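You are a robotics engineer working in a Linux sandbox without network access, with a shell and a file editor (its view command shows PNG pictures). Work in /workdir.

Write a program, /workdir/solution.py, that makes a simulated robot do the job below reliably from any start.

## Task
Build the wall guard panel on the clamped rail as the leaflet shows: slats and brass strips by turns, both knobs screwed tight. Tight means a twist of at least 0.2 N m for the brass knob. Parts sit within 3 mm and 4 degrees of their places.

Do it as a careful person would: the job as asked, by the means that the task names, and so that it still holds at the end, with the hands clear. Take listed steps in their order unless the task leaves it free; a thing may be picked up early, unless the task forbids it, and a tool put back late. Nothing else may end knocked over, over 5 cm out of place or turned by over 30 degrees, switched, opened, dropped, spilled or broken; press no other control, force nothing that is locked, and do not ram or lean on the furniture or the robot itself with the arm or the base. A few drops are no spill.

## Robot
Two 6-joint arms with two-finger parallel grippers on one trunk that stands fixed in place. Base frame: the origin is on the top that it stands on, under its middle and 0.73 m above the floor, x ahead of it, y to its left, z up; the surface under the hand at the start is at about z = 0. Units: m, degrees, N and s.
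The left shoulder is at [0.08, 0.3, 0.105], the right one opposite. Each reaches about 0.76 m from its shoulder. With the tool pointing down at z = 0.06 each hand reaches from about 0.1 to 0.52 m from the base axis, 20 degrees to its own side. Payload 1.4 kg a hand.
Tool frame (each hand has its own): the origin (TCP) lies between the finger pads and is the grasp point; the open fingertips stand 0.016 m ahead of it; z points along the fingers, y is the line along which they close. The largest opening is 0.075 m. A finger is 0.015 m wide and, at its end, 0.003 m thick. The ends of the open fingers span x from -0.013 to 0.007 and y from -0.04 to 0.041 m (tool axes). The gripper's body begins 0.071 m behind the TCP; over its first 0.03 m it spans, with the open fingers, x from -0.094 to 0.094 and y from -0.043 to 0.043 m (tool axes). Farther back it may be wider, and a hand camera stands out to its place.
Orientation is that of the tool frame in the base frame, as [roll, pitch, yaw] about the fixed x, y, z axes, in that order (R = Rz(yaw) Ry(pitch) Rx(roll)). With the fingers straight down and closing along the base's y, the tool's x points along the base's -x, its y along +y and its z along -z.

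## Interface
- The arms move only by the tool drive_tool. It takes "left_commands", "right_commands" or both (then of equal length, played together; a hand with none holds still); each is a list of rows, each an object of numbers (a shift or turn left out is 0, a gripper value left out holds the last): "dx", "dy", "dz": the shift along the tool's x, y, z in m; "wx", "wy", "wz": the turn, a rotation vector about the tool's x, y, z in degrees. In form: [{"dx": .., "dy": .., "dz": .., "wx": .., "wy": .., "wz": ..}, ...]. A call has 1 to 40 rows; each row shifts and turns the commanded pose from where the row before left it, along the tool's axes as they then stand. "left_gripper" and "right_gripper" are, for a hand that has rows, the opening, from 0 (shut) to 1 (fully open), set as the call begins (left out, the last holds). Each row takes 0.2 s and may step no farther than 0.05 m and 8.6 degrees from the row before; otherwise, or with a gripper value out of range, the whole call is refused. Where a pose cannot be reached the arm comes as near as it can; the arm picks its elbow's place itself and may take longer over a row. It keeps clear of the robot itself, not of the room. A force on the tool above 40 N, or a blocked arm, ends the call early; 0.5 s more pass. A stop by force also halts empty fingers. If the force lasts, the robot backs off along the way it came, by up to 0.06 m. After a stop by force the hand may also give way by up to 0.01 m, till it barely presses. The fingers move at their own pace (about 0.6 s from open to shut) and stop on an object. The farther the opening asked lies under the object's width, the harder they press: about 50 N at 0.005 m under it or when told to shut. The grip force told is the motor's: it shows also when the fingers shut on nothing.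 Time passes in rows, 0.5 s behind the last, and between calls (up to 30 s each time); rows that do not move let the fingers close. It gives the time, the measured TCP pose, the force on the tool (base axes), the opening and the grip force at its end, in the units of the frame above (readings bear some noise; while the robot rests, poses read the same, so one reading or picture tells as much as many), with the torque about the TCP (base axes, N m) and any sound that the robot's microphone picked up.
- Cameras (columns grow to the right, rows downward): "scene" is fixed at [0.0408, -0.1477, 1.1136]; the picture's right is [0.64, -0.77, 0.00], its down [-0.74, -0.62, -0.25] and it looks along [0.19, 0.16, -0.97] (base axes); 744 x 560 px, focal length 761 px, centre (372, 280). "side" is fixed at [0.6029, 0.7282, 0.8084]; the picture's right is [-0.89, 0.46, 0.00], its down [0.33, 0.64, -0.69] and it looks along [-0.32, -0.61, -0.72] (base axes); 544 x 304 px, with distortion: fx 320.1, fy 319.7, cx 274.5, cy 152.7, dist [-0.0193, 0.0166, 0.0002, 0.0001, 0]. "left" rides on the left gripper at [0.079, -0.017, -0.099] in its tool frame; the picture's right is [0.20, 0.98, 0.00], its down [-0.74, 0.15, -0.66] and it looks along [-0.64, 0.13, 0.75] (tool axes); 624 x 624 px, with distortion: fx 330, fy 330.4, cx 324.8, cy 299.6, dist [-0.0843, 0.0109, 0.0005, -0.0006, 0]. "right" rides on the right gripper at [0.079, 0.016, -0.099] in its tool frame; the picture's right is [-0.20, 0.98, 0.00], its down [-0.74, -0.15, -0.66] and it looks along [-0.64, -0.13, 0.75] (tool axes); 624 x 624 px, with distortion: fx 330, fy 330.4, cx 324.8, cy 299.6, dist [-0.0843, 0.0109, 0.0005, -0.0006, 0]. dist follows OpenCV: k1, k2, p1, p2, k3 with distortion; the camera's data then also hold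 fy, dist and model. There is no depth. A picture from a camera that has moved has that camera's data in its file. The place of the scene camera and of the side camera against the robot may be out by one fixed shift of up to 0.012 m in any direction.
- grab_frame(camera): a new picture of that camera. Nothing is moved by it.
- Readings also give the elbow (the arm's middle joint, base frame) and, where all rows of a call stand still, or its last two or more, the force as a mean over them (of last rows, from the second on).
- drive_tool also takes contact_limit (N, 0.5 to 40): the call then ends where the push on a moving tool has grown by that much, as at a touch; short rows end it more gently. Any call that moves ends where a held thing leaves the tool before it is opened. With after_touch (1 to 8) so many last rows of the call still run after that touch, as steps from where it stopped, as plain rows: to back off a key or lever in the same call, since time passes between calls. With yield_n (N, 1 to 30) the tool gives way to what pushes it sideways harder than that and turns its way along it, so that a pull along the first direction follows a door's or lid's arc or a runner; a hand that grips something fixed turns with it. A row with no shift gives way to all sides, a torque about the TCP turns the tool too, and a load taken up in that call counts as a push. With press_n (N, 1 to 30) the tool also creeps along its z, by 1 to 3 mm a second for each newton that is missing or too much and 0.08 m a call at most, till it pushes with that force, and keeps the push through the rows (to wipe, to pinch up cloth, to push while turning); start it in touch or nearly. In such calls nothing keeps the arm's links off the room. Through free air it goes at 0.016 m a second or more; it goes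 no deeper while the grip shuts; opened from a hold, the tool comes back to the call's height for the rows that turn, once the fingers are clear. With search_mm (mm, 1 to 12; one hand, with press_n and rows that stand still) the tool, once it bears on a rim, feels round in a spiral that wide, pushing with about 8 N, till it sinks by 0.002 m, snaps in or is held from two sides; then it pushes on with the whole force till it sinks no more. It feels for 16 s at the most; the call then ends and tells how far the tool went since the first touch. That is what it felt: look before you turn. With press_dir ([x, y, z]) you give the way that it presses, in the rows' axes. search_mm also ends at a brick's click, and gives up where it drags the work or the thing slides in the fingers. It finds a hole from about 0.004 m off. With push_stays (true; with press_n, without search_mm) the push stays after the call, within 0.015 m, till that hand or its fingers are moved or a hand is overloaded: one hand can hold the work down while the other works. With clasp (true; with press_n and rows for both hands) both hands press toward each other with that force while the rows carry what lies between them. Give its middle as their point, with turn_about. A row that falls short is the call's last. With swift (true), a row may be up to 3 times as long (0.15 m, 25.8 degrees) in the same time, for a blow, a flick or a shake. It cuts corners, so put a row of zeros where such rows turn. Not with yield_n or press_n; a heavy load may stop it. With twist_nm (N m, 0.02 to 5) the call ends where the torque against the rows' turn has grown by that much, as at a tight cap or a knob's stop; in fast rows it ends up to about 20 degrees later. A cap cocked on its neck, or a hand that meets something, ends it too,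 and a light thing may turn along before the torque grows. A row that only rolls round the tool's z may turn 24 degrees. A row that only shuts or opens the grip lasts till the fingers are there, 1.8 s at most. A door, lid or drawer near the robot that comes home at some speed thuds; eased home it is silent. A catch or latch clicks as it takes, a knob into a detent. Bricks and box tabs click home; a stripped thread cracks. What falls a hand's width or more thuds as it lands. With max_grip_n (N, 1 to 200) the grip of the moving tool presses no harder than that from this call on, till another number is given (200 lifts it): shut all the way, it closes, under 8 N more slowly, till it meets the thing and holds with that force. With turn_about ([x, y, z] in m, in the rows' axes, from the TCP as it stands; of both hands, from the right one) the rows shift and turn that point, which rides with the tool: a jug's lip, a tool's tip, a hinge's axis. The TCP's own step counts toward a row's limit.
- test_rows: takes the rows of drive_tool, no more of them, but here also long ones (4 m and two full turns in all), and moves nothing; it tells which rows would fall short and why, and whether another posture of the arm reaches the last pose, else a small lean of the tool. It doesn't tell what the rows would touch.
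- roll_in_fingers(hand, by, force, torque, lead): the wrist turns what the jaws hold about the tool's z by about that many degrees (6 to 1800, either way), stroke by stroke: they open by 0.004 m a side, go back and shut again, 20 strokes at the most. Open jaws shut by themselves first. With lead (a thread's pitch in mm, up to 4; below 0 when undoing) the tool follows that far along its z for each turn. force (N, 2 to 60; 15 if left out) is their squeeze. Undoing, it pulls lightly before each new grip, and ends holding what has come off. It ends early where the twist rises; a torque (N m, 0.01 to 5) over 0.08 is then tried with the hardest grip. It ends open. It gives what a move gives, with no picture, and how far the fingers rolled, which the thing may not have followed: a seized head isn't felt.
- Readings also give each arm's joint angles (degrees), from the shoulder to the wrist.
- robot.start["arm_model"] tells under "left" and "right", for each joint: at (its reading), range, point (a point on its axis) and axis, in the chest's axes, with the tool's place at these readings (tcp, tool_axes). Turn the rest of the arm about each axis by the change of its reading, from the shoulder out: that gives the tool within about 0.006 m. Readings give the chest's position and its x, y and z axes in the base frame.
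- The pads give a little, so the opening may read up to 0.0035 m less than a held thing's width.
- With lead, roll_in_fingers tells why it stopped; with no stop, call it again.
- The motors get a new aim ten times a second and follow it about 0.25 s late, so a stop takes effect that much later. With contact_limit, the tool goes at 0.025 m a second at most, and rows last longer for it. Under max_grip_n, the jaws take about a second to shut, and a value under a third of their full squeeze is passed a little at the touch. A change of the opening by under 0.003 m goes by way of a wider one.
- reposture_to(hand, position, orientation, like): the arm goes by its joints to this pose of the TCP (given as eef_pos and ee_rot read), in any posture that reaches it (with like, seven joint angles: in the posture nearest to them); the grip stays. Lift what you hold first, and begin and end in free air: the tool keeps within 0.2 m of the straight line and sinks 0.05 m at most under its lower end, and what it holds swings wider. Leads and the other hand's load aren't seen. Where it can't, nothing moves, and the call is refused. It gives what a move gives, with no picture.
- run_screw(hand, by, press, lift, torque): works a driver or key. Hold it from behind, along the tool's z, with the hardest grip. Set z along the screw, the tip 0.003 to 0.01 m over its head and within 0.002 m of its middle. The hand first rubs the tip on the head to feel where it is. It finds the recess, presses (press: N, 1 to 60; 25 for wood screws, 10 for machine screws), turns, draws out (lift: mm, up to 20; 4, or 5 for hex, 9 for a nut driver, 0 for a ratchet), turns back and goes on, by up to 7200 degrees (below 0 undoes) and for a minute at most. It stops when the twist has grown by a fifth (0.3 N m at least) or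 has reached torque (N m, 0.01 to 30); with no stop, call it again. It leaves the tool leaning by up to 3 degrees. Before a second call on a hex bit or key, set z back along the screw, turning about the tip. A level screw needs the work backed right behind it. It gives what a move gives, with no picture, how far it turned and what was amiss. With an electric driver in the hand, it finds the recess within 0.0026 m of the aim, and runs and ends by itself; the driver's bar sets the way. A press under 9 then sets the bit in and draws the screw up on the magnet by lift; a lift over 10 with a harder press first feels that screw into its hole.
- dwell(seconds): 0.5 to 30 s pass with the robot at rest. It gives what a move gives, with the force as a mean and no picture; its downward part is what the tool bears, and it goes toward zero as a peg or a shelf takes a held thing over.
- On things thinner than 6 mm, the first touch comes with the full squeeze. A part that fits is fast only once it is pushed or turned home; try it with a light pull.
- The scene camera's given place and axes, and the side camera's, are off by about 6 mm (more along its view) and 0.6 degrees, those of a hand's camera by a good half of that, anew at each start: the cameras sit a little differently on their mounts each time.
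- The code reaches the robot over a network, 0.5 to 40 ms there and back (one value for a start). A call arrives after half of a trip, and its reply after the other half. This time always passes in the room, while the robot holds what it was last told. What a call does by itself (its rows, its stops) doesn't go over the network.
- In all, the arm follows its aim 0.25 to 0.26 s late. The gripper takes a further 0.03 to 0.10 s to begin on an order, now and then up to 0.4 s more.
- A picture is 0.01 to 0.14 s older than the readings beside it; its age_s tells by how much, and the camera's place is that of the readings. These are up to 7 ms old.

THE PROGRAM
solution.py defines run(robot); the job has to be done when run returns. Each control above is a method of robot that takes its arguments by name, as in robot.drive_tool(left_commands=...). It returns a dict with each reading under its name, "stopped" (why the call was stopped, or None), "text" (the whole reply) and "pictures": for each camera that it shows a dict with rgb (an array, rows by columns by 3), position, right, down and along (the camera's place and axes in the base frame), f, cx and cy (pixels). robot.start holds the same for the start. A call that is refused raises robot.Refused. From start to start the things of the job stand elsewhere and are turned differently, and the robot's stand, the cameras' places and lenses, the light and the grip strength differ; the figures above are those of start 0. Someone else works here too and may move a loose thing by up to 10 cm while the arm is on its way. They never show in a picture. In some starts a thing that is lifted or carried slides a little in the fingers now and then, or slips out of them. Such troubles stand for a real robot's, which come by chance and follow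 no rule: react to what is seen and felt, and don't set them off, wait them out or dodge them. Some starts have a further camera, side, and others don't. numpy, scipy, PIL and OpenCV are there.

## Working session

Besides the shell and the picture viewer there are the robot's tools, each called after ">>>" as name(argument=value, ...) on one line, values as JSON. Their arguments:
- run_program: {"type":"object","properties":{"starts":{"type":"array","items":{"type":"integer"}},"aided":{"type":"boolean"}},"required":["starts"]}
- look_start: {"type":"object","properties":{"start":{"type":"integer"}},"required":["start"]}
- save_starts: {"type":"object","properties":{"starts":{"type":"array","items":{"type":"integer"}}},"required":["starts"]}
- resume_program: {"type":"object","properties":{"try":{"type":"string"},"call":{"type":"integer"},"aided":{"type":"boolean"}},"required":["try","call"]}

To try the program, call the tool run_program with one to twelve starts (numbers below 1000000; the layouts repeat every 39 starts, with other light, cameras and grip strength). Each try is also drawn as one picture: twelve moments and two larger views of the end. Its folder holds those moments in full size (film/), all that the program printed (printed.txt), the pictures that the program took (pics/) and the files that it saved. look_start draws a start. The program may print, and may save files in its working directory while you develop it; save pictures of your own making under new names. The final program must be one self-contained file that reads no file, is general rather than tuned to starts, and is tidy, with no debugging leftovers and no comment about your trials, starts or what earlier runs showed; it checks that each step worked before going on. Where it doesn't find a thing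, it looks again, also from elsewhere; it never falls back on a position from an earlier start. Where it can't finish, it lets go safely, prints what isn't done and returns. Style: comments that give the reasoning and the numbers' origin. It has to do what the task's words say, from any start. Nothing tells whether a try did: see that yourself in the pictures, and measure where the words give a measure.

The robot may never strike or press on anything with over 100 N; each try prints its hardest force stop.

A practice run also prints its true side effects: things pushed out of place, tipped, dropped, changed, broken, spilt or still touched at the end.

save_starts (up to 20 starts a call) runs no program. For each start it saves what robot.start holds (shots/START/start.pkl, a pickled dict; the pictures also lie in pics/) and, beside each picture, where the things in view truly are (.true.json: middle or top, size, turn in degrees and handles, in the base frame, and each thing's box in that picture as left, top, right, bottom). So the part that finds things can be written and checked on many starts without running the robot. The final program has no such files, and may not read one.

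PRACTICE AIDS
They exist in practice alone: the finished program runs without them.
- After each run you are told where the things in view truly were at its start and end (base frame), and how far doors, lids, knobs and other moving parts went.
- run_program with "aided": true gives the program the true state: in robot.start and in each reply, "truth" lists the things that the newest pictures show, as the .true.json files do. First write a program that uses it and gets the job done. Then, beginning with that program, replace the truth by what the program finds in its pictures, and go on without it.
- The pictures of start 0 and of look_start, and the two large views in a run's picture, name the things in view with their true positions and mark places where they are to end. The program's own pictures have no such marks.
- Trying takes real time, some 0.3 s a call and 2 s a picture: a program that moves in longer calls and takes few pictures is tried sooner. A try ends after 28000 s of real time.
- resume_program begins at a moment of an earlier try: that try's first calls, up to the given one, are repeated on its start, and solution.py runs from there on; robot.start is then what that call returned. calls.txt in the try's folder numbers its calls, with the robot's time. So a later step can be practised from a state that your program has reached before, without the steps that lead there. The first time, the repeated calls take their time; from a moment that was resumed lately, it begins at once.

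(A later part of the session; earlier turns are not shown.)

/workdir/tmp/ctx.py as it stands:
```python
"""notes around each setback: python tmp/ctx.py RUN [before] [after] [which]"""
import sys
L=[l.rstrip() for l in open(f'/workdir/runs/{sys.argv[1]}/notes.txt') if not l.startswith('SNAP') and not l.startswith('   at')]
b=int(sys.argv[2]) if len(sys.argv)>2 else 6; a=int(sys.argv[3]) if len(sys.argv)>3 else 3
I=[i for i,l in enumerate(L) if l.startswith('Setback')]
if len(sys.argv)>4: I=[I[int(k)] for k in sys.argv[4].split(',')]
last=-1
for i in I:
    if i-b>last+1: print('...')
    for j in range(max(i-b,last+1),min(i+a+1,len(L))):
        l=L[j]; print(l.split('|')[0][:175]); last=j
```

```bash
cd /workdir; python tmp/ctx.py 027_start132 3 4 1,2,3,4,5; echo ====; python tmp/ctx.py 027_start132 6 8 0; echo ====;  python tmp/ctx.py 027_start135 4 4
```

```text
...
 650 1226s down  [-0.2 -0.2 -0.1 -0.3  0.1  2.7] l w9.0 g50 F[ 1.1 -0.4  0.6] T[5 1 3] 1.26 0
 654 1230s seat  l w20.1 g0 F[-1.2  0.5 -0.4] T[ 0 -2  1] 0.94/246 e1.00/1 [ 0.6 -0.7  0.1  0.2  0.3 -0.8] l2.3 r0.8
 658 1241s take  brass strip [ -15. -385.    5.] r4.5(t34/35 u3 w10 fall0) 0.49/188 e0.40/5 [-0. -0. -0.  0.  0.  0.] r1.5
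Setback: the brass strip is not where it was
 711 1336s again 
 711 1336s found 15 0
 715 1348s take  brass strip [ -15. -385.    5.] r8.3(t34/35 u3 w10 fall0) 0.57/194 e0.00/0 [-0. -0. -0.  0.  0.  0.] r1.6
Setback: the brass strip is not where it was
 768 1443s again 
 768 1443s found 15 0
 772 1483s take  brass strip [ -15. -385.    5.] r7.6(t6/5 u0 w10 fall0) 0.50/198 e1.00/3 [ 0. -0.  0.  0.  0.  0.] r3.0
Setback: the brass strip is not where it was
 825 1580s again 
 825 1580s found 15 0
 829 1620s take  brass strip [ -15. -385.    5.] r12.5(t34/35 u3 w10 fall0) 0.49/186 e0.00/0 [-0. -0.  0.  0.  0.  0.] r1.6
Setback: the brass strip is not where it was
 881 1715s again 
 881 1715s found 15 0
 885 1754s take  brass strip [ -15. -385.    5.] r11.9(t6/5 u0 w10 fall0) 0.50/198 e1.00/3 [ 0.  0. -0.  0.  0.  0.] r2.9
Setback: the brass strip is not where it was
 937 1848s again 
 937 1848s found 15 0
 941 1887s take  brass strip [ -18. -384.    5.] r15.5(t49/50 u76 w10 fall3) 0.72/64 e1.00/6 [-0.  -0.2  0.1 -2.4  0.1 -0.2] r0.5
 945 1895s grip  r w10.8 g50 F[0.  0.  0.7] T[ 0 -2  0]
====
...
 160  345s seat  r w45.9 g0 F[-0.7 -1.5 -0.7] T[-1  2  0] 0.92/364 e0.86/47 [-0.   0.2 -0.   0.8  0.1  0.7] r1.2 l1.1
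 165  365s take  slat [ 12. 402.   9.] l4.6(t45/45 u70 w10 fall3) 0.90/106 e0.00/0 [ 0.1  0.1 -0.2  0.1  0.7  0.1] l1.7
 168  371s grip  l w9.0 g50 F[1.1 1.  0.5] T[ 6 25  0]
 176  384s wide  0.69 0.68 0.68/222 e1.00/16 [-0.1 -0.2  0.2  1.1 -2.6  0.6]
 176  384s wide  0.69 0.80 0.80/164 e1.00/14 [ 0.2 -9.4  1.3  2.8 -3.   0.9]
 176  384s load  l w9.0 g50 F[ 1.4 -0.5 -0.3] T[-1  1  0] 0.80/164 e1.00/14 [ 0.2 -9.4  1.3  2.8 -3.   0.9] l0.7 r0.6 s0.3
Setback: the slat has slid in the fingers
 182  395s wide  0.65 0.65 0.65/119 e0.72/16 [ 0.  -0.5  0.5 -4.3  0.9  1.9]
 182  395s wide  0.65 0.73 0.73/137 e0.82/17 [-0.4  5.2 -0.5 -3.3  0.7  1.3]
 182  395s load  l w9.0 g50 F[-0.7  1.5 -1.4] T[-3 -2 -1] 0.73/137 e0.82/17 [-0.4  5.2 -0.5 -3.3  0.7  1.3] l0.2 r0.7 s1.5
 187  403s wide  0.66 0.27 0.27/33 e0.00/2 [  8.2   0.3  -0.8  -0.7 -17.8  -1.2]
 187  403s wide  0.66 0.50 0.50/43 e0.70/1 [ 2.2  2.8  2.8  3.1 -1.4 -3.6]
 187  403s load  l w9.0 g50 F[-0.2 -0.9 -0.1] T[ 0  0 -3] 0.50/43 e0.70/1 [ 0. -0.  0.  0.  0.  0.] l2.3 r0.8 s0.9
 187  403s wide  0.17 0.30 0.30/66 e0.00/0 [-20.2  -0.7   1.6   0.5  -1.6 -44.2]
 187  403s wide  0.23 0.21 0.21/133 e0.00/2 [ -9.3 -18.4 -18.1  16.2 -10.4 -24.6]
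====
...
 115  270s down  [ 1.2 -0.3 -0.1  0.   0.7  6.4] r w36.0 g7 F[ 0.4  0.1 -1. ] T[-4  0  1] 31.40 0
 116  272s down  [ 1.2 -0.5  0.1 -0.2  0.9  5.2] r w36.0 g7 F[ 0.1  0.3 -1. ] T[ 0 -1 -2] 6.80 0
 117  274s down  [ 1.  -0.2 -0.1  1.1  0.   4. ] r w36.0 g7 F[-0.2  2.7 -0.8] T[1 2 2] 2.18 0
 121  278s seat  r w45.8 g0 F[0.5 0.8 0.2] T[ 1 -1  0] 0.97/374 e1.00/39 [ 0.4  0.3  0.2 -0.6  1.2  0.7] r0.9 l0.4
Setback: the left arm finds no free way
 180  420s again 
 180  420s found 15 0
 185  458s take  stile [-247.  136.   76.] r2.1(t35/35 u8 w28 fall0) 0.92/370 e1.00/27 [ 0.   0.   0.5  0.8  0.6 -0.3] r1.1
 188  465s grip  r w27.8 g53 F[-0.8  0.2  0.1] T[-4  1  1]
```

```bash
cd /workdir; python tmp/ctx.py 027_start133 6 7; echo ====;  python tmp/ctx.py 027_start130 6 5; grep -h SOUND runs/027_*/notes.txt | head -20
```

```text
...
 221  492s down  [-0.1 -0.   0.   0.2 -1.1  2.2] l w8.9 g60 F[ 1.3 -0.6 -0.2] T[-1  2  0] 4.51 0
 222  494s down  [-0.1 -0.   0.   0.6 -0.7  3.9] l w8.9 g60 F[-0.2  0.8 -0.1] T[-2  2 -1] 2.12 0
 226  501s seat  l w20.0 g0 F[-0.1  0.3 -0.8] T[-1 -1  0] 0.95/264 e0.88/4 [-0.  -0.3  0.1 -0.2 -1.   0.6] l0.8 r0.6
 234  529s take  brass strip [ -22. -281.   11.] r7.0(t40/40 u59 w10 fall0) 0.84/107 e0.00/0 [-0.   0.   0.  -0.1  0.2  0.2] r0.7
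 237  535s grip  r w8.9 g60 F[-0.4 -0.5 -0.4] T[-1 -6  3]
   STOP 238 stopped in row 9 (right hand): the held thing left the tool; the commanded pose is now the measured one
Setback: the right arm: stopped in row 9 (right hand): the held thing left the tool; the commanded pose is now the measured one
 293  636s again 
 293  636s found 15 0
 297  656s take  brass strip [ -22. -244.   12.] r7.0(t40/40 u59 w10 fall0) 0.82/110 e0.00/0 [-0.   0.   0.1 -0.1  0.1  0.2] r0.9
 300  662s grip  r w8.9 g60 F[-0.4 -0.2  0. ] T[4 7 1]
 307  673s load  r w8.9 g60 F[-3.3 -1.7 -4.4] T[ 3 -2 -2] 0.86/320 e1.00/12 [-0.  -0.5 -0.4 -1.7  2.4  1. ] r1.1 l1.1 s2.2
 313  679s load  r w8.9 g61 F[0.4 0.6 0.3] T[5 2 1] 0.95/282 e0.94/12 [-0.2 -0.3  0.  -0.6  0.8 -1.3] r2.1 l1.1 s2.9
 313  679s lined [ 0.7  1.4 -0.3  0.5  1.5 -1.4]
...
 322  695s down  [-0.3  0.8 -0.1 -0.5  0.2 -3.2] r w8.9 g60 F[-0.1 -1.  -0.4] T[ 7  4 -3] 90.62 0
 323  698s down  [-0.3  0.6 -0.1 -0.3 -0.3 -3.8] r w8.9 g60 F[ 1.6  0.7 -1. ] T[2 0 0] 57.65 0
 324  700s down  [-0.1  0.2 -0.1 -0.6 -0.4 -2.5] r w8.9 g60 F[1.2 1.3 0.3] T[-1  1 -1] 25.38 0
 325  703s down  [ 0.2 -0.3 -0.  -1.  -0.3  2.4] r w8.9 g60 F[0.  0.4 1.1] T[-24   2   0] 0.63 0
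 329  709s seat  r w19.7 g0 F[-1.5 -0.7 -0.5] T[ 4 -5 -1] 0.94/238 e1.00/5 [-0.1  0.6 -0.1  0.3  0.9 -0.7] r0.5 l1.0
 335  727s take  slat [-78. 387.   4.] l4.4(t0/90 u8 w18 fall9) 0.00/195 e0.00/6 [ 0. -0.  0.  0.  0.  0.] l0.5
Setback: the slat is not where it was
 387  820s again ('slat', '0.00/195 e0.00/6') 
 387  820s found 15 ('slat', [434.0, 401.0, 4.0], [0.0, 0.96], '0.96/1081 e0.99/97') 0
 391  851s take  slat [  8. 416.   5.] l4.3(t0/90 u0 w18 fall9) 0.95/197 e1.00/6 [ 0.   0.1 -0.   0.3  0.6  0.4] l1.6
 394  857s grip  l w17.0 g60 F[0.  0.5 0.5] T[2 3 1]
 401  870s load  l w17.0 g60 F[ 0.2 -0.3 -0.3] T[ 1  2 -1] 0.96/489 e0.94/24 [-0.3 -0.8 -0.2 -1.8 -1.1  0.4] l1.2 r0.4 s2.5
 405  874s load  l w17.0 g60 F[-0.5  0.1 -1. ] T[-1 -2  1] 0.98/471 e0.95/20 [-0.1 -0.5  0.1  0.1  0.4 -0.1] l0.8 r0.4 s2.5
 405  874s lined [-1.1  0.8 -1.  -0.6  0.8 -1.7]
...
 504 1055s seat  l w20.0 g0 F[-0.9  0.5 -0.1] T[-1 -2  0] 0.93/170 e0.93/6 [ 0.  -0.4 -0.1 -0.1 -0.7  0.1] l1.1 r0.7
 508 1068s take  brass strip [ -15. -319.   11.] r5.8(t40/40 u48 w10 fall13) 0.90/107 e1.00/14 [-0.   0.1  0.  -0.5  0.2  0.2] r1.0
 511 1074s grip  r w8.9 g60 F[ 0.  -0.2 -0.1] T[ 3 -1  1]
 517 1083s wide  0.57 0.93 0.93/362 e0.82/34 [ -6.1   0.3  -1.    1.1  -1.6 -15.9]
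 517 1083s load  r w8.6 g60 F[-2.8 -1.2 -3. ] T[ 1 -2 -1] 0.93/362 e0.82/34 [ -6.1   0.3  -1.    1.1  -1.6 -15.9] r0.9 l1.3 s0.4
 521 1086s load  r w8.6 g60 F[2.1 0.9 0.2] T[-9  4  1] 0.94/378 e0.80/36 [-0.6  0.3  0.2 -1.2  2.1 -1. ] r1.8 l1.1 s1.2
Setback: the brass strip has slid in the fingers
 527 1094s load  r w8.6 g60 F[-0.8  0.3 -0.5] T[-5 -3 -2] 0.85/265 e0.93/33 [ 0.5 -0.1  0.6 -1.5 -0.5  2.2] r1.3 l1.2 s1.1
 532 1102s load  r w8.6 g60 F[ 1.1 -0.7  0.4] T[3 8 4] 0.90/153 e0.97/17 [-0.1  1.   0.2 -1.4  0.1 -0.3] r0.4 l1.1 s2.0
 534 1107s set   [-0.  -0.1 -0.   0.1  0.1  0.7] r w8.6 g60 F[0.5 0.5 0.3] T[-3  6  3]
 588 1202s again 
 588 1202s found 15 0
 592 1216s take  brass strip [ -25. -430.    6.] r7.3(t40/40 u49 w10 fall9) 0.92/109 e0.99/14 [-0.   0.1  0.  -0.4 -0.   0.1] r0.4
 596 1224s grip  r w8.9 g60 F[-0.5 -0.3  0.8] T[2 1 3]
====
...
 243  510s down  [ 0.4 -0.4 -0.1  0.7  1.2  4.7] r w9.1 g56 F[-0.2 -0.4 -0.5] T[ 3  2 -1] 3.13 0
 244  511s down  [ 0.3 -0.4 -0.1  0.2  1.   3. ] r w9.1 g56 F[ 1.5  0.8 -0.2] T[ 1  1 -1] 1.33 0
 248  518s wide  0.63 0.57 0.57/152 e0.74/4 [ 2.1  0.3  4.  -2.9 -4.   1.4]
 248  518s seat  r w19.9 g0 F[-1.2  0.1 -1. ] T[0 0 0] 0.57/152 e0.74/4 [0. 0. 0. 0. 0. 0.] r0.7 l0.8
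 248  518s wide  0.65 0.64 0.64/131 e0.34/4 [ 7.6 -4.   2.8  2.  -6.7 -4.8]
 248  518s seat  r w19.9 g0 F[-1.2  0.1 -1. ] T[0 0 0] 0.64/131 e0.34/4 [ 0.3 -0.4 -0.1  0.1  1.   6.8] r0.8 l0.8
Setback: the brass strip is not seen where it was put
 301  617s again 
 301  617s found 15 0
 305  635s take  slat [-20. 280.  15.] l4.7(t45/45 u62 w10 fall0) 0.91/122 e0.00/0 [-0.   0.1 -0.1  0.1 -0.7  0.4] l1.0
 310  644s grip  l w9.1 g56 F[ 0.7  0.  -0.1] T[ 0  0 -1]
 318  657s load  l w9.1 g55 F[ 1.2 -1.1  1.4] T[ 2 -1  3] 0.85/239 e0.99/35 [ 0.  -0.1  0.2 -1.  -2.6  0.1] l1.1 r0.5 s1.8
...
 658 1213s down  [ 0.8 -1.5  0.1  0.8  0.3  8. ] r w31.5 g56 F[1.1 0.4 2.9] T[-27   1   5] 21.32 0
 659 1216s down  [ 0.2 -0.1 -0.2  1.6  0.5  1.6] r w31.5 g56 F[ 0.4  0.2 -1.1] T[-7 -2 -3] 11.51 1
 660 1218s down  [ 0.3 -0.4 -0.2  0.3  0.8  2.7] r w31.5 g56 F[0.9 1.  0.2] T[-11   4  -1] 1.62 0
 664 1222s seat  r w42.3 g0 F[-2.2 -0.5 -1.4] T[3 2 3] 0.94/525 e0.94/99 [ 0.1  0.1  0.1 -1.2  0.7  0.6] r0.5 l1.0
 670 1236s take  knob [-115.  -56.   16.] l2.3(t35/35 u4 w26 fall0) 0.88/102 e0.00/0 [ 0.   0.   0.   0.1  0.3 -0. ] l0.9
 673 1243s grip  l w35.7 g55 F[-0.6  1.3 -0.3] T[ -1   5 -11]
Setback: the fingers do not find the knob
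 727 1344s again 
 727 1344s found 15 0
 731 1357s take  knob [-115.  -56.   16.] r2.4(t40/40 u2 w26 fall0) 0.89/102 e0.00/0 [0.  0.  0.1 0.1 0.8 0.2] r1.7
 735 1364s grip  r w25.5 g56 F[-0.1 -1.2  0. ] T[ 1 -1  1]
 742 1374s load  r w25.5 g56 F[-0.8 -0.2 -0.9] T[ 1  2 -2] 0.89/139 e0.00/0 [ 1.1 -0.4 -0.   0.6  0.8  1.2] r0.8 l0.4 s1.9
```

```bash
cd /workdir; python - <<'EOF'
import cv2,numpy as np
a=cv2.imread('runs/027_start132/n0658_take.jpg'); b=cv2.imread('runs/027_start130/n0670_take.jpg')
cv2.imwrite('tmp/a.png',np.hstack([a,b]))
EOF
cat src/30_vision.py
```

```text
# --------------------------------------------------------------------------------------- vision

def camera_pose(picture):
    axes = np.array([picture['right'], picture['down'], picture['along']]).T
    return pose(Rotation.from_matrix(axes).as_matrix(), picture['position'])


class Camera:
    """A fixed camera. Its errors (here: of its pose) are learnt from the pictures."""

    def __init__(self, name, picture):
        self.name, self.given = name, camera_pose(picture)
        self.errors = np.zeros(6)
        self.doubt = spread(0.8 * DEG, 12 * MM)     # the data sheet's 0.6 degrees, 6 and 12 mm

    def scatter(self, slopes):
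        """Covariance of a picture's pose about what a perfect calibration would say."""
        return spread(0.01 * DEG, 0.1 * MM)

    def locate(self, given, errors):
        """Where the camera truly is when its place is given so."""
        return nudge(given, errors)


class View:
    """A picture and the pose that it was taken from."""

    def __init__(self, camera, picture, robot_balls=None):
        self.camera, self.rgb, self.given = camera, picture['rgb'], camera_pose(picture)
        self.size = np.array(self.rgb.shape[1::-1])
        self.focal = np.array([picture['f'], picture.get('fy', picture['f'])])
        self.centre = np.array([picture['cx'], picture['cy']]) - 0.5
        self.dist = np.array(picture.get('dist', np.zeros(5)), float)
        self.predict()
        self.T = self.expected
        self.hide(robot_balls)

    def predict(self):
        """The pose that the calibration expects, and how it depends on the camera's errors."""
        errors = self.camera.errors
        self.expected = self.camera.locate(self.given, errors)
        self.slopes = np.array([offset(self.camera.locate(self.given, errors + step), self.expected)
                                for step in 1e-5 * np.eye(len(errors))]).T / 1e-5

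    def hide(self, balls):
        """Depth map (at a quarter of the size) of the robot, which is given as balls x, y, z, radius."""
        self.robot_depth = np.full(self.size[::-1] // 4 + 1, 9, 'f4')
        if balls is None:
            return
        centres = apply(inv(self.T), balls[:, :3])
        first = unit(np.cross(centres, [0.3, 1, 0]))
        second = unit(np.cross(centres, first))
        angles = np.linspace(0, 2 * np.pi, 10, endpoint=False)[:, None, None]
        rims = centres + (balls[:, 3:] + MM) * 1.05 * (np.cos(angles) * first + np.sin(angles) * second)
        outlines = np.clip(self.pixel(rims) / 4, -999, 999).astype(np.int32)
        for k in np.argsort(-centres[:, 2]):
            if centres[k, 2] > max(0.02, 0.5 * norm(centres[k]) - balls[k, 3]) and rims[:, k, 2].min() > 0:
                cv2.fillConvexPoly(self.robot_depth, outlines[:, k].copy(), centres[k, 2])

    def pixel(self, points):
        """Pixels of points in the camera's frame."""
        xy = points[..., :2] / np.maximum(points[..., 2:], MM)
        x, y, (k1, k2, p1, p2) = xy[..., 0], xy[..., 1], self.dist[:4]
        r2 = np.minimum(x * x + y * y, 3)
        skew = np.stack([2 * p1 * x * y + p2 * (r2 + 2 * x * x), p1 * (r2 + 2 * y * y) + 2 * p2 * x * y], -1)
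        return (xy * (1 + k1 * r2 + k2 * r2 * r2)[..., None] + skew) * self.focal + self.centre

    def shows(self, points):
        """Pixels of points in the camera's frame, and which are in the picture and not behind the robot."""
        pixels = self.pixel(points)
        inner = np.clip(pixels, 3, self.size - 4)
        cell = inner.astype(int) // 4
        depth = points[..., 2]
        return pixels, (inner == pixels).all(-1) & (depth > 0.02) & (depth < self.robot_depth[cell[..., 1], cell[..., 0]])


def cast(view, bodies, xy):
    """Follows rays (x/z, y/z) to the bodies or the table: depth, material, normal and body (-1: table)."""
    rays = np.c_[xy, np.ones(len(xy))]
    depth = view.T[2, 3] / np.maximum(-rays @ view.T[2, :3], 0.01)
    material, owner = np.full(len(rays), PLAIN), np.full(len(rays), -1)
    normal = np.tile([0, 0, 1.0], (len(rays), 1))

    def passing(among, corners):
        if corners[:, 2].min() < 5 * MM:
            return among if corners[:, 2].max() > 5 * MM else among[:0]
        flat, x, y = corners[:, :2] / corners[:, 2:], xy[among, 0], xy[among, 1]
        low, high = flat.min(0), flat.max(0)
        return among[(x > low[0]) & (x < high[0]) & (y > low[1]) & (y < high[1])]

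    for k, body in enumerate(bodies):
        seen = inv(view.T) @ body.T
        near, eye = passing(np.arange(len(rays)), apply(seen, body.kind.corners)), inv(seen)
        for piece in body.kind.pieces if len(near) else ():
            i = passing(near, apply(seen, piece.corners))
            if len(i):
                reach, facing = piece.hit(eye[:3, 3], rays[i] @ seen[:3, :3])
                first = reach < depth[i]
                i = i[first]
                depth[i], material[i], owner[i] = reach[first], piece.material, k
                normal[i] = facing[first] @ body.T[:3, :3].T
    return depth, material, normal, owner


class Edges:
    """Points on those edges of the wanted bodies that a view should show, a few pixels apart."""

    def __init__(self, view, wanted, bodies, spacing=4):
        to_camera, eye = inv(view.T), view.T[None, :3, 3]
        lines, owner = [], []
        for body in wanted:
            origin = apply(inv(body.T), eye)[0]
            lines.append(apply(to_camera @ body.T, np.concatenate([p.outline(origin) for p in body.kind.pieces])))
            owner.append(np.full(len(lines[-1]), bodies.index(body)))
        lines, owner = np.concatenate(lines), np.concatenate(owner)

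        depth = np.maximum(lines[..., 2], 0.03)
        length = norm(np.diff(lines[..., :2] / depth[..., None], axis=1)[:, 0]) * view.focal[0]
        count = np.where(length > 1.5, np.clip(np.round(length / spacing), 1, 200), 0).astype(int)
        line = np.repeat(np.arange(len(lines)), count)
        share = (np.arange(len(line)) - (np.cumsum(count) - count)[line] + 0.5) / count[line]
        share = share * depth[line, 0] / (share * depth[line, 0] + (1 - share) * depth[line, 1])
        along = lines[line, 1] - lines[line, 0]
        points = lines[line, 0] + share[:, None] * along
        pixels, shown = view.shows(points)
        points, along, pixels, owner = points[shown], along[shown], pixels[shown], owner[line[shown]]

        # A ray to either side tells whether the edge is hidden, and what differs across it.
        xy = points[:, :2] / points[:, 2:]
        aside = unit((along[:, :2] - xy * along[:, 2:])[:, ::-1] * [-1, 1]) * 0.8 / view.focal[0]
        depth, material, normal, met = (a.reshape(2, len(xy), *a.shape[1:])
                                        for a in cast(view, bodies, np.r_[xy - aside, xy + aside]))
        slack = 0.5 * MM + 4 * points[:, 2] / view.focal[0]
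        keep = (depth.min(0) > points[:, 2] - slack) & ((met == owner) & (np.abs(depth - points[:, 2]) < slack)).any(0)
        keep &= ((material[0] != material[1]) | ((normal[0] * normal[1]).sum(1) < 0.8) | (met[0] != met[1])
                 | (np.abs(depth[0] - depth[1]) > 2 * slack))
        # A face that is seen at a glancing angle mirrors the room, and looks as grey as the table.
        glancing = (material != PLAIN) & (np.abs((normal @ view.T[:3, :3] * unit(points)).sum(-1)) < 0.2)
        warmer = np.sign(WARMTH[material[1]] - WARMTH[material[0]]) * ~glancing.any(0)      # the more coloured side
        points, along = points[keep], along[keep]

        self.view, self.owner, self.pixels, self.warmer = view, owner[keep], pixels[keep], warmer[keep]
        self.points = apply(view.T, points)
        self.across = unit((view.pixel(points + 1e-3 * along) - self.pixels)[:, ::-1] * [-1, 1])
        self.gain = np.stack([((view.pixel(points + step) - self.pixels) * self.across).sum(1)
                              for step in 1e-5 * np.eye(3)], 1) @ view.T[:3, :3].T / 1e-5

    def slopes(self, origin):
        """Pixels across the edges for a change of the points' pose about the origin(s)."""
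        return np.c_[np.cross(self.points - origin, self.gain), self.gain]

    def likeness(self, moves, blur):
        """For each of many rigid moves of the points: how well the outlines then follow the change of colour."""
        colour = cv2.resize(self.view.rgb, None, fx=0.5, fy=0.5, interpolation=cv2.INTER_AREA).astype('f4')
        tint = cv2.GaussianBlur((colour[..., 0] - colour[..., 2]) / (colour.mean(2) + 12), (0, 0), blur / 2)
        rise = np.dstack([cv2.Sobel(tint, -1, 1, 0), cv2.Sobel(tint, -1, 0, 1)]) * blur / 4
        used = self.warmer != 0
        if not used.any():
            return np.zeros(len(moves))
        spots = self.view.pixel(apply(inv(self.view.T) @ moves, self.points[used])) / 2 - 0.25
        rise = cv2.remap(rise, np.clip(spots, -9, 9999).astype('f4'), None, cv2.INTER_LINEAR)
        return np.tanh((rise * self.across[used]).sum(-1) * self.warmer[used] * 3).sum(1)

    def strength(self, reach):
        """How much the picture looks like these edges, at every half pixel up to reach to both sides."""
        image = cv2.GaussianBlur(self.view.rgb.astype('f4'), (0, 0), 0.7)
        steps = np.arange(-reach - 1, reach + 1.1, 0.5)
        spots = (self.pixels[:, None] + steps[:, None] * self.across[:, None]).astype('f4')
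        along = (1.5 * self.across[:, None, ::-1] * [1, -1]).astype('f4')
        colour = sum(cv2.remap(image, spots + k * along, None, cv2.INTER_LINEAR, borderMode=cv2.BORDER_REPLICATE)
                     for k in (-1, 0, 1)) / 3
        red, green, blue = colour[..., 0], colour[..., 1], colour[..., 2]
        light = (red + green + blue) / 3 + 12        # the 12 keeps the grain of dark places down
        level = cv2.blur(light, (9, 1))[:, 2:-2]
        bright, warm, hue, tint = (a[:, 4:] - a[:, :-4] for a in
                                   (light, red - blue, green - (red + blue) / 2, (red - blue) / light))
        coloured = warm ** 2 + 2 * hue ** 2
        # An outline against the table must get warmer towards the part; a shadow's edge does not.
        outline = np.sqrt(bright ** 2 / 4 + coloured) * np.clip(self.warmer[:, None] * tint / 0.08, 0, 1)
        return np.where(self.warmer[:, None] != 0, outline, 0.8 * np.sqrt(bright ** 2 + coloured)) / level

    def candidates(self, reach):
        """For each point, the five best edges in the picture: their distance in pixels and their weight."""
        if not len(self.pixels):
            return np.zeros((0, 5)), np.zeros((0, 5))
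        strength = self.strength(reach)
        before, here, after = strength[:, :-2], strength[:, 1:-1], strength[:, 2:]
        peak = (here > before) & (here >= after) & (here > 0.035)
        place = (np.arange(1, strength.shape[1] - 1) / 2 - reach
                 + peak * (before - after) / 4 / np.minimum(before - 2 * here + after, -1e-6))
        weight = peak * here / (here + 0.12) * np.sqrt(here / (strength.max(1, keepdims=True) + 1e-6))
        best = np.argsort(-weight, 1)[:, :5]
        return np.take_along_axis(place, best, 1), np.take_along_axis(weight, best, 1)


def views_doubt(views):
    """Joint covariance of the views' poses: views of one camera share its calibration errors."""
    shared = np.block([[a.slopes @ a.camera.doubt @ b.slopes.T if a.camera is b.camera else np.zeros((6, 6))
                        for b in views] for a in views])
    return shared + linalg.block_diag(*[view.camera.scatter(view.slopes) for view in views])


def align(views, loose, bodies, reaches, marks=(), steady=False):
    """Moves the loose bodies ({body: covariance of its pose}) and, unless steady, the views until edges
    and pictures agree. Marks are bodies that stay put and help to place the views. Each round looks
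    so many pixels to both sides. Returns the covariance of the result, views first."""
    moving = list(views) + list(loose)
    anchors = np.array([view.T if steady else view.expected for view in views] + [body.T for body in loose])
    prior = linalg.block_diag(1e12 * np.eye(6 * len(views)) if steady else np.linalg.inv(views_doubt(views)),
                              *[np.linalg.inv(doubt) for doubt in loose.values()])
    slots = np.array([moving.index(body) if body in loose else -1 for body in bodies])
    origins = np.array([body.T[:3, 3] for body in bodies])
    for reach in reaches:
        values, columns, found = [], [], []
        for k, view in enumerate(views):
            edges = Edges(view, list(loose) + list(marks), bodies)
            slot = slots[edges.owner, None]
            values.append(np.c_[-edges.slopes(view.T[:3, 3]), edges.slopes(origins[edges.owner]) * (slot >= 0)])
            columns.append(np.c_[np.full_like(slot, 6 * k) + np.arange(6), 6 * np.maximum(slot, 0) + np.arange(6)])
            found.append(edges.candidates(reach))
        place, weight = (np.concatenate(a) for a in zip(*found))
        slopes = sparse.csr_matrix((np.concatenate(values).ravel(), np.concatenate(columns).ravel(),
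                                    12 * np.arange(len(place) + 1)), (len(place), len(prior)))
        moved, change = offset(np.array([m.T for m in moving]), anchors).ravel(), np.zeros(len(prior))
        # Each point is drawn to its candidates by how near they are, with a pull that narrows step by step.
        for width in np.geomspace(0.45 * reach, max(0.5, 0.1 * reach), 8):
            miss = place - (slopes @ change)[:, None]
            pull = weight * np.exp(-0.5 * (miss / width) ** 2)
            scale = 1 / (pull.sum(1) + 0.2) / (1 + width ** 2) / 3      # neighbours err alike: a third each
            normal = prior + (slopes.T @ sparse.diags(scale * pull.sum(1)) @ slopes).toarray()
            change += np.linalg.solve(normal, slopes.T @ (scale * (pull * miss).sum(1)) - prior @ (moved + change))
        for thing, step in zip(moving, change.reshape(-1, 6)):
            thing.T = nudge(thing.T, step)
    return np.linalg.inv(normal)


def learn(views, left_over=None):
    """Puts the aligned views' departure from their expected poses down to the cameras' errors. Given the
    covariance that the alignment left over, the calibration also becomes that much surer."""
    doubt = views_doubt(views)
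    surprise = np.concatenate([offset(view.T, view.expected) for view in views])
    for camera in {view.camera for view in views}:
        slopes = np.concatenate([view.slopes if view.camera is camera else np.zeros((6, len(camera.errors)))
                                 for view in views])
        gain = np.linalg.solve(doubt, slopes @ camera.doubt).T
        camera.errors = camera.errors + gain @ surprise
        if left_over is not None:
            camera.doubt = camera.doubt - gain @ (doubt - left_over[:len(doubt), :len(doubt)]) @ gain.T
    for view in views:
        view.predict()


def climb(score, doubt, blurs, count=600):
    """Cross-entropy search for the best scoring change, starting from draws with the given covariance."""
    best = np.zeros(len(doubt))
    for blur in blurs:
        draws = RANDOM.multivariate_normal(best, doubt, count, method='cholesky')
        elite = draws[np.argsort(-score(draws, blur))[:count // 12]]
        best, doubt = elite.mean(0), 0.8 * np.cov(elite.T) + 0.3 * doubt
    return best


def find_jig(views):
    """Tries the clamped rail all over the part of the table that both arms reach."""
    jig = Body(JIG, shift(0.38, -0.04))
    edges = [Edges(view, [jig], [jig], spacing=8) for view in views]
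    places = grid(np.arange(0.25, 0.52, 0.006), np.arange(-0.26, 0.22, 0.006), np.array([-4, 0, 4]) * DEG)
    poses = shift(places[:, 0], places[:, 1]) @ spin('z', places[:, 2])
    scores = np.concatenate([sum(e.likeness(some @ inv(jig.T), 3) for e in edges) for some in np.array_split(poses, 10)])
    jig.T = poses[scores.argmax()]
    return jig


def aim_roughly(views, jig):
    """Brings the views of one uncalibrated camera near enough to their true poses for align to take over.
    All of them share the same few errors, so a chance match in one of them does not win."""
    edges = [Edges(view, [jig], [jig], spacing=10) for view in views]
    doubt = views[0].camera.doubt.copy()
    doubt[3:5, 3:5] += np.eye(2) * (10 * MM) ** 2        # the rail's place is as yet only roughly known

    def score(errors, blur):
        return sum(e.likeness(e.view.T @ inv(nudge(e.view.expected, errors @ e.view.slopes.T)), blur) for e in edges)

    errors = climb(score, doubt, np.geomspace(9, 2.5, 12))
    for view in views:
        view.T = nudge(view.expected, view.slopes @ errors)
```

View /workdir/tmp/a.png

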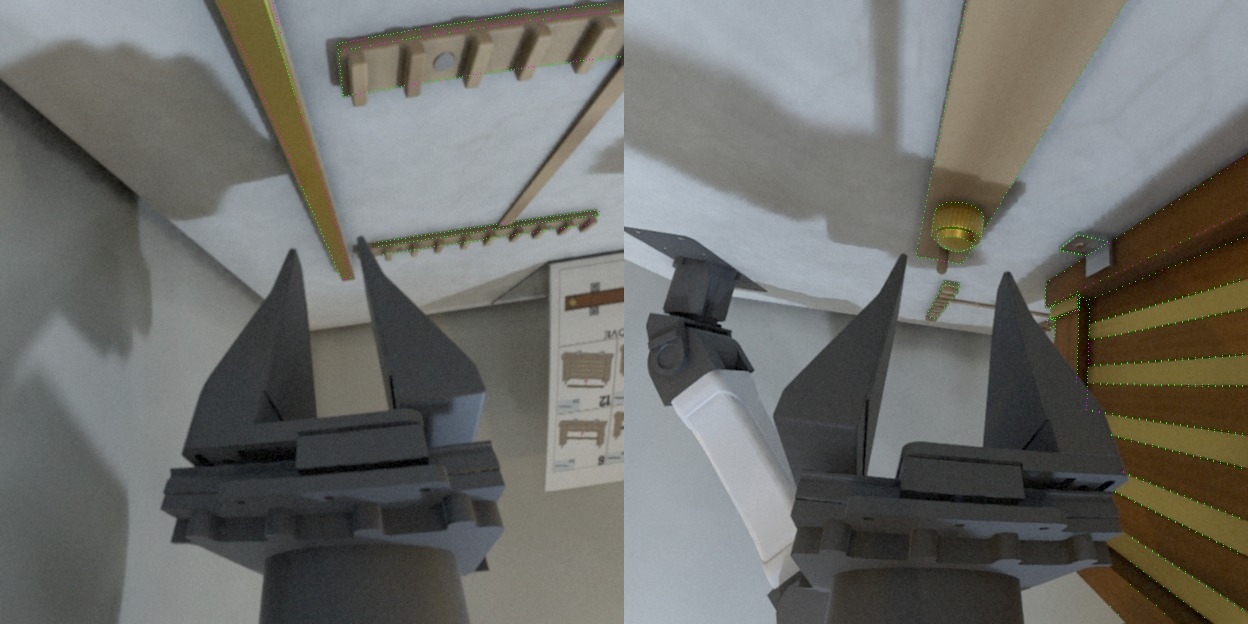

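```bash
cd /workdir; sed -n 95,191p src/20_shapes.py; cat src/35_search.py
```

```text
            points = np.stack([norm(points[..., :2]), 0 * points[..., 0], points[..., 2]], -1)
        beyond = np.maximum(box[:, 0] - points, points - box[:, 1])
        return norm(np.maximum(beyond, 0)) + np.minimum(beyond.max(-1), 0)


class Body:
    """A thing in the room. A part counts as built in once it has been seen in its place."""

    def __init__(self, kind, T):
        self.kind, self.T, self.built, self.staged = kind, T, False, False
        self.mishaps = []       # (arm, grasp) of the tries that went wrong while it lay there

    def distance(self, points):
        local = apply(inv(self.T), points)
        return np.min([self.kind.distance(local, box) for box in self.kind.boxes], 0)

    def doubt(self, sway, move):
        """Covariance of its pose when, about its own axes, its ends may sway and its middle move by so much."""
        levers = np.maximum(np.roll(self.kind.half, 1), np.roll(self.kind.half, 2))
        if self.kind.half[0] > 0.1:     # a bar lies on one of its faces, so it is not free to roll
            levers[0] = levers[1]
        axes = linalg.block_diag(self.T[:3, :3], self.T[:3, :3])
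        return axes @ spread(sway / levers, move) @ axes.T


def stile_pieces():
    """The groove, 8 deep and 11 wide, faces +x and is flared to 18 at both ends; the bore is 3 off centre."""
    cheeks = [Hull([[x, side * y, end * z] for x in (10, 17.8) for end in (1, -1)
                    for y, z in ((13.8, 75.8), (9, 75.8), (5.5, 70))], TEAK) for side in (1, -1)]
    bore = [Round(-3, 0, 4.7, (end * 75.8, end * 75.85), HOLE) for end in (1, -1)]
    return [block((-17.8, 10), (-13.8, 13.8), (-75.8, 75.8), TEAK)] + cheeks + bore


def jig_kind():
    """The clamped rail (along y, its middle on the table at the origin) and all that is fixed around it.
    What stands on the table seems to begin 1 mm above it, where its shadow ends."""
    pieces = [block((-20.6, 20.6), (-149.6, 149.6), (1, 22.2), TEAK), block((-133.4, -97.7), (-130, 130), (1, 5.6), TAN)]
    boxes = [((-21, 21), (-150, 150), (0, 22)), ((-133, -97), (-130, 130), (0, 6))]
    for side in (1, -1):
        def across(near, far):
            return sorted((side * near, side * far))

        pieces += [Round(0, side * 128, 3.5, (22, 203), BRASS), block((-17, 17), across(144, 146.5), (22, 33), BRASS)]
        boxes += [((-4, 4), across(124, 132), (0, 204)),                # rod
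                  ((-18, 18), across(104, 147), (0, 34)),               # socket
                  ((-45, 45), across(58, 82), (0, 3)),                  # clamps
                  ((-24, 24), across(58, 82), (0, 18)),
                  ((-119, -111), across(101, 109), (0, 24))]            # peg of the holder
        for other in (1, -1):
            rack = (other * 75 - 28.4, other * 75 - 11.8), across(192.5, 368.5)
            pieces += [block((other * 15, other * 16.5), across(104.3, 144), (22, 33.3), BRASS),
                       block((other * 23.4, other * 44), across(58, 82), (2.2, 2.5), PLAIN),
                       block(*rack, (1.6, 4.9), TAN)]
            boxes.append(rack + ((0, 13),))
    return Kind('clamped rail', pieces, boxes)


def bar(name, length, width, height, material, *holes):
    """Rounded corners make a bar look 0.3 mm slimmer on each side than it is."""
    half = np.array([length, width, height]) / 2
    return Kind(name, [block(*np.outer(half - 0.3, [-1, 1]), material), *holes], [np.outer(half, [-1, 1])])


def furniture(name, *boxes):
    return Kind(name, [block(*box, PLAIN) for box in boxes], boxes)


def column(name, *tiers):
    """Cylinders (radius, height) that stand on one spot."""
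    return Kind(name, [Round(0, 0, radius, (0, height), PLAIN) for radius, height in tiers],
                [((-radius, radius), (-radius, radius), (0, height)) for radius, height in tiers])


JIG = jig_kind()
TABLE = furniture('table', ((-900, 900), (-900, 1500), (-99, 0)))
# From the rail's middle: the walls to the right and behind, and the things of the job to the left.
ROOM = furniture('room', ((-900, 900), (-900, -486), (0, 1500)), ((375, 900), (-900, 1500), (0, 1500)),
                 ((-110, 30), (468, 540), (0, 24)), ((-250, 340), (535, 1500), (0, 60)), ((140, 340), (640, 1500), (0, 300)))
PANEL = furniture('finished panel', ((-16, 16), (-150, 150), (0, 194)))
LEAFLET = furniture('leaflet', ((0, 60), (-330, 330), (0, 360)))
STILE = Kind('stile', stile_pieces())
SLAT = bar('slat', 228, 10, 18, TEAK)
STRIP = bar('brass strip', 228, 10, 12, BRASS)
RAIL = bar('top rail', 300, 32, 18, TEAK, *[Round(x, 0, 4.7, (end * 8.7, end * 8.75), HOLE)
                                            for x in (128, -128) for end in (1, -1)])
KNOB = Kind('knob', [Round(0, 0, 13.1, (-9.8, 3.7), BRASS), turned(BRASS, (10.2, 3.7), (9, 7)),
                     turned(BRASS, (9, 7), (5, 9.2), (0, 10.1)), Round(0, 0, 4, (-9.85, -9.8), HOLE)],
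            [((-13, 13), (-13, 13), (-10, 10))])
KIT = {STILE: 2, SLAT: 5, STRIP: 5, RAIL: 1, KNOB: 2}


def ball_chain(kind):
    """Balls (x, y, z, radius) that cover a part."""
    half = np.sort(kind.half)
    end = np.where(kind.half == half[2], half[2] - half[0] / 2, 0) * (half[2] > 0.05)
    count = int(2 * norm(end) / half[1]) + 1
    return np.c_[np.linspace(-end, end, count), np.full(count, 1.05 * norm(half[:2]))]


# -------------------------------------------------------------------------------- finding parts

def colour_maps(view, jig):
    """For each pixel: how surely it is teak, how surely brass, and whether it counts, each from 0 to 255."""
    image = cv2.GaussianBlur(view.rgb.astype('f4'), (0, 0), 0.8) + 1
    # The bare table makes up the greyer half of what lies around the rail, and gives the colour cast.
    table = grid(np.arange(-0.35, 0.1, 0.01), np.arange(-0.44, 0.44, 0.01), [0])
    pixels, shown = view.shows(apply(inv(view.T) @ jig.T, table))
    if shown.sum() > 50:
        samples = image[tuple(pixels[shown].round().astype(int).T[::-1])]
        samples = samples / samples.mean(1, keepdims=True)
        tint = samples[:, 0] - samples[:, 2]
        image /= np.median(samples[tint <= np.percentile(tint, 70)], 0)
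    red, green, blue = np.moveaxis(image / (image.mean(2, keepdims=True) + 12), 2, 0)
    # Table, paper and the tan racks have a hue of 0 +- 0.012 on this scale, teak -0.075 and brass +0.11.
    hue = green - (red + blue) / 2 - 0.055 * (red - blue)
    coloured = np.clip((red - blue - 0.1) / 0.25, 0, 1)
    maps = np.dstack([coloured * np.clip((-hue - 0.01) / 0.03, 0, 1), coloured * np.clip((hue - 0.015) / 0.04, 0, 1),
                      np.ones_like(hue)])
    maps[0, 0] = 0
    return (255 * maps).astype('u1')


class Cloud:
    """The space over the bench as cubes; those that look like teak or brass from every side are filled."""

    STEP = 3 * MM

    def __init__(self, views, jig):
        self.views, self.maps = views, [colour_maps(view, jig) for view in views]
        self.low = jig.T[:3, 3] + [-0.42, -0.47, self.STEP / 2]
        self.shape = (np.array([0.72, 0.98, 0.21]) / self.STEP).astype(int)
        self.cells = np.concatenate([self.carve(grid(slab, *map(np.arange, self.shape[1:])))
                                     for slab in np.array_split(np.arange(self.shape[0]), 60)])
        self.points = self.low + self.STEP * self.cells
        self.spots = [self.project(view, self.points) for view in views]
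        self.free = np.ones(len(self.cells), bool)
        self.filled, brass = self.vote()
        self.shares = {TEAK: 1 - brass, BRASS: brass}

    @staticmethod
    def project(view, points):
        """Index of each point's pixel; that of the first pixel, which says nothing, where it is not shown."""
        pixels, shown = view.shows(apply(inv(view.T), points))
        return (pixels.round() @ [1, view.size[0]] * shown).astype('i4')

    def carve(self, cells):
        votes = np.zeros((len(cells), 3), 'f4')
        for view, maps in zip(self.views, self.maps):
            votes += maps.reshape(-1, 3)[self.project(view, self.low + self.STEP * cells)] / 255
            alive = votes[:, 0] + votes[:, 1] > 0.6 * votes[:, 2] - 1.5
            cells, votes = cells[alive], votes[alive]
        return cells[votes[:, 0] + votes[:, 1] > 0.45 * votes[:, 2] + 0.5]

    def vote(self):
        """How surely each cube is filled, and how surely with brass."""
        teak, brass, seen = sum(maps.reshape(-1, 3)[spots] / 255 for maps, spots in zip(self.maps, self.spots)).T
        return (np.clip(((teak + brass) / (seen + 0.8) - 0.45) / 0.35, 0, 1),
                np.clip(2 * brass / (teak + brass + 1e-6) - 0.5, 0, 1))

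    def remove(self, body):
        """Empties the body's place; the pixels that it covers now speak less for anything else."""
        # No view sees bare table past the space just before and behind the panel, so that only seems filled.
        for aside in np.array([0, -10, 10] if body.built else [0]) * MM:
            self.free &= body.distance(self.points + [aside, 0, 0]) > 2.5 * MM
        for view, maps in zip(self.views, self.maps):
            for piece in body.kind.pieces:
                corners = apply(inv(view.T) @ body.T, piece.corners)
                if piece.material in (TEAK, BRASS) and corners[:, 2].min() > 0.02:
                    outline = cv2.convexHull(view.pixel(corners).clip(-3000, 3000).round().astype('i4'))
                    cv2.fillConvexPoly(maps, outline, 0)
                    cv2.polylines(maps, [outline], True, 0, 3)

    def field(self, material, but):
        """The cubes' filling with this material, but for the places of some bodies."""
        filled = (0.6 * self.filled + 0.4 * self.vote()[0]) * self.free * self.shares[material]
        for body in but:
            filled *= body.distance(self.points) > 2.5 * MM
        field = np.zeros(self.shape, 'f4')
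        field[tuple(self.cells.T)] = filled
        return field

    def at(self, field, points):
        spots = np.moveaxis((points - self.low) / self.STEP, -1, 0)
        return ndimage.map_coordinates(field, spots, order=1, mode='grid-constant')

    def fit(self, field, kind, poses):
        """How well the kind's inside is filled at these poses, and a shell around it empty."""
        inside = grid(*[np.linspace(-1, 1, 16 if half > 0.05 else 3) * (half - 2.5 * MM) for half in kind.half])
        shell = np.concatenate([np.where(np.arange(3) == axis, side * (kind.half + 4 * MM), inside)
                                [side * inside[:, axis] > kind.half[axis] - 3 * MM] for axis in range(3) for side in (1, -1)])
        ends = shell[np.abs(shell).max(1) > kind.half.max() + MM]
        filling = [self.at(field, apply(poses, points)).mean(-1) for points in (inside, shell, ends)]
        return filling[0] - 0.4 * filling[1] - 0.15 * filling[2]

    def best(self, kind, but):
        """The pose at which the kind fits the cloud best, or None."""
        field = self.field(kind.material, but)
        core = ndimage.uniform_filter(field, int(2 * kind.half.min() / self.STEP) - 1)
        filled = self.points[core[tuple(self.cells.T)] > 0.5]
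        if len(filled) < 20:
            return None
        if kind is KNOB:
            # The nuts of the neighbouring job look alike; they stand 0.48 m to the left of the rail.
            places = filled[RANDOM.integers(len(filled), size=6000)]
            places[:, 1] = np.minimum(places[:, 1], self.low[1] + 0.47 + 0.435)
            poses = pose(np.eye(3), places)
        else:
            # Two filled cubes nearly a part's length apart propose its axis.
            a, b = filled.astype('f4')[RANDOM.integers(len(filled), size=(2, 600000))]
            apart = np.abs(norm(b - a) / kind.half.max() - 1.75) < 0.25
            a, b = a[apart], b[apart]
            if not len(a):
                return None
            joined = sum(self.at(core, a + share * (b - a)) for share in np.linspace(0, 1, 12))
            a, b = (ends[np.argsort(-joined)[:150]] for ends in (a, b))
            axis = unit(b - a)
            level = unit(np.cross([1e-6, 0, 1], axis))
            poses = pose(np.stack([axis, level, np.cross(axis, level)], -1), (a + b) / 2)
            rolls = spin('x', np.arange(0, 180, 22.5) * DEG) @ spin('y', 90 * DEG) if kind is STILE else spin('x', np.r_[0, 90 * DEG])
            poses = (poses[:, None] @ rolls).reshape(-1, 4, 4)
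        start = poses[self.fit(field, kind, poses).argmax()]
        doubt = Body(kind, start).doubt(3 * MM, 0.1 * kind.half.clip(0.02))
        T = nudge(start, climb(lambda draws, _: self.fit(field, kind, nudge(start, draws)), doubt, range(8), 150))
        return T if self.fit(field, kind, T) > 0.25 else None


def agreement(views, body, bodies):
    """The share of the body's edges that the views do show, of those that they should. The ends of a bar
    count by themselves as well, since its long edges look the same wherever it lies along them."""
    shown, ends = [], []
    for view in views:
        edges = Edges(view, [body], bodies)
        place, weight = edges.candidates(3)
        shown.append(np.minimum((weight * np.exp(-0.5 * place ** 2)).max(1, initial=0) / 0.2, 1))
        ends.append(np.abs(unit(edges.gain) @ body.T[:3, :3] * body.kind.half).max(1) > 0.04)
    shown, ends = np.concatenate(shown), np.concatenate(ends)
    body.detail = f'{shown.sum() / (len(shown) + 10):.2f}/{len(shown)} e{shown[ends].sum() / max(ends.sum(), 1):.2f}/{ends.sum()}'  # dev
    # A knob's inner edges, brass on brass, are a tenth of all, and are often lost in its gloss.
    return min(shown.sum() / (len(shown) + 10) + 0.1 * (body.kind is KNOB), 0.3 + (shown[ends].sum() + 5) / (ends.sum() + 5))


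def guesses(kind, T):
    """The ways in which a part can rest that the cloud cannot tell apart."""
    if kind is KNOB:
        level = np.array([np.eye(4), spin('x', np.pi)] + list(spin('z', np.arange(0, 360, 30) * DEG) @ spin('x', 90 * DEG)))
        return shift(*T[:3, 3]) @ level
    if kind is STILE:
        if abs(T[2, 2]) > 0.97:
            T = shift(T[0, 3], T[1, 3], np.clip(T[2, 3], 0.076, 0.082) if T[2, 3] < 0.095 else T[2, 3])
        return T @ spin('z', np.arange(0, 360, 30) * DEG)
    level = unit(np.cross([1e-6, 0, 1], T[:3, 0]))
    upright = pose(np.stack([T[:3, 0], level, np.cross(T[:3, 0], level)], -1), T[:3, 3])
    return [upright, upright @ spin('x', 90 * DEG)]


def level_out(part):
    """A knob's tilt and a bar's roll are seen only to about 5 degrees, while a part that leans on something is
    tilted by more than 8. Any other rests flat."""
    if part.kind is KNOB:
        if part.T[2, 2] > np.cos(8.5 * DEG):
            part.T = shift(*part.T[:3, 3])
    elif part.kind is not STILE:
        flat = guesses(part.kind, part.T)[0] @ spin('x', np.arange(4) * 90 * DEG)
        part.T = next((T for T in flat if norm(offset(T, part.T)[:3]) < 8.5 * DEG), part.T)


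def settle(views, body, bodies, poses):
    """Aligns the body from each of these poses and leaves it at the best. Returns whether it is really there."""
    views = sorted(views, key=lambda view: -len(Edges(view, [body], bodies).points))[:10]
    results = []
    for T in poses:
        body.T = T
        align(views, {body: body.doubt(3 * MM, 3 * MM)}, bodies, (8, 5, 3), steady=True)
        sunk = body.T[2, 3] < body.kind.half.min() - 3 * MM       # into the table
        results.append((0 if sunk else agreement(views, body, bodies), body.T))
    # Strips and knobs look much the same from all sides, and most stand upright. Of a strip, the grip will tell.
    favour = np.r_[{STRIP: 0.05, KNOB: 0.09}.get(body.kind, 0), np.zeros(len(results) - 1)]
    share, T = results[np.argmax(favour + [share for share, _ in results])]
    body.all=[round(float(r[0]),2) for r in results]  # dev
    # Its edges may also be those of a part that is known already.
    middle = apply(T, ball_chain(body.kind)[:, :3])
    there = share > 0.72 and all((other.distance(middle) < 0).mean() < 0.3 for other in bodies if other.kind in KIT and other is not body)
    body.T = T if there else poses[0]
    return there


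def find_parts(views, jig, known, wanted):
    """Finds the wanted parts ({kind: count}) among the known bodies, the large ones first. Returns them,
    and the places that looked like a missing part but whose edges did not bear that out."""
    cloud, found, doubtful = Cloud(views, jig), [], []
    for body in known:
        cloud.remove(body)
    for kind in (RAIL, STILE, SLAT, STRIP, KNOB):
        missing, rejected = wanted.get(kind, 0), []
        while missing and len(rejected) < 4 and (T := cloud.best(kind, rejected)) is not None:
            body = Body(kind, T)
            if settle(views, body, known + found + [body], guesses(kind, T)):
                cloud.remove(body)
                found.append(body)
                missing -= 1
            else:
                rejected.append(Body(kind, T))
        doubtful += rejected[:missing]
    return found, doubtful
```

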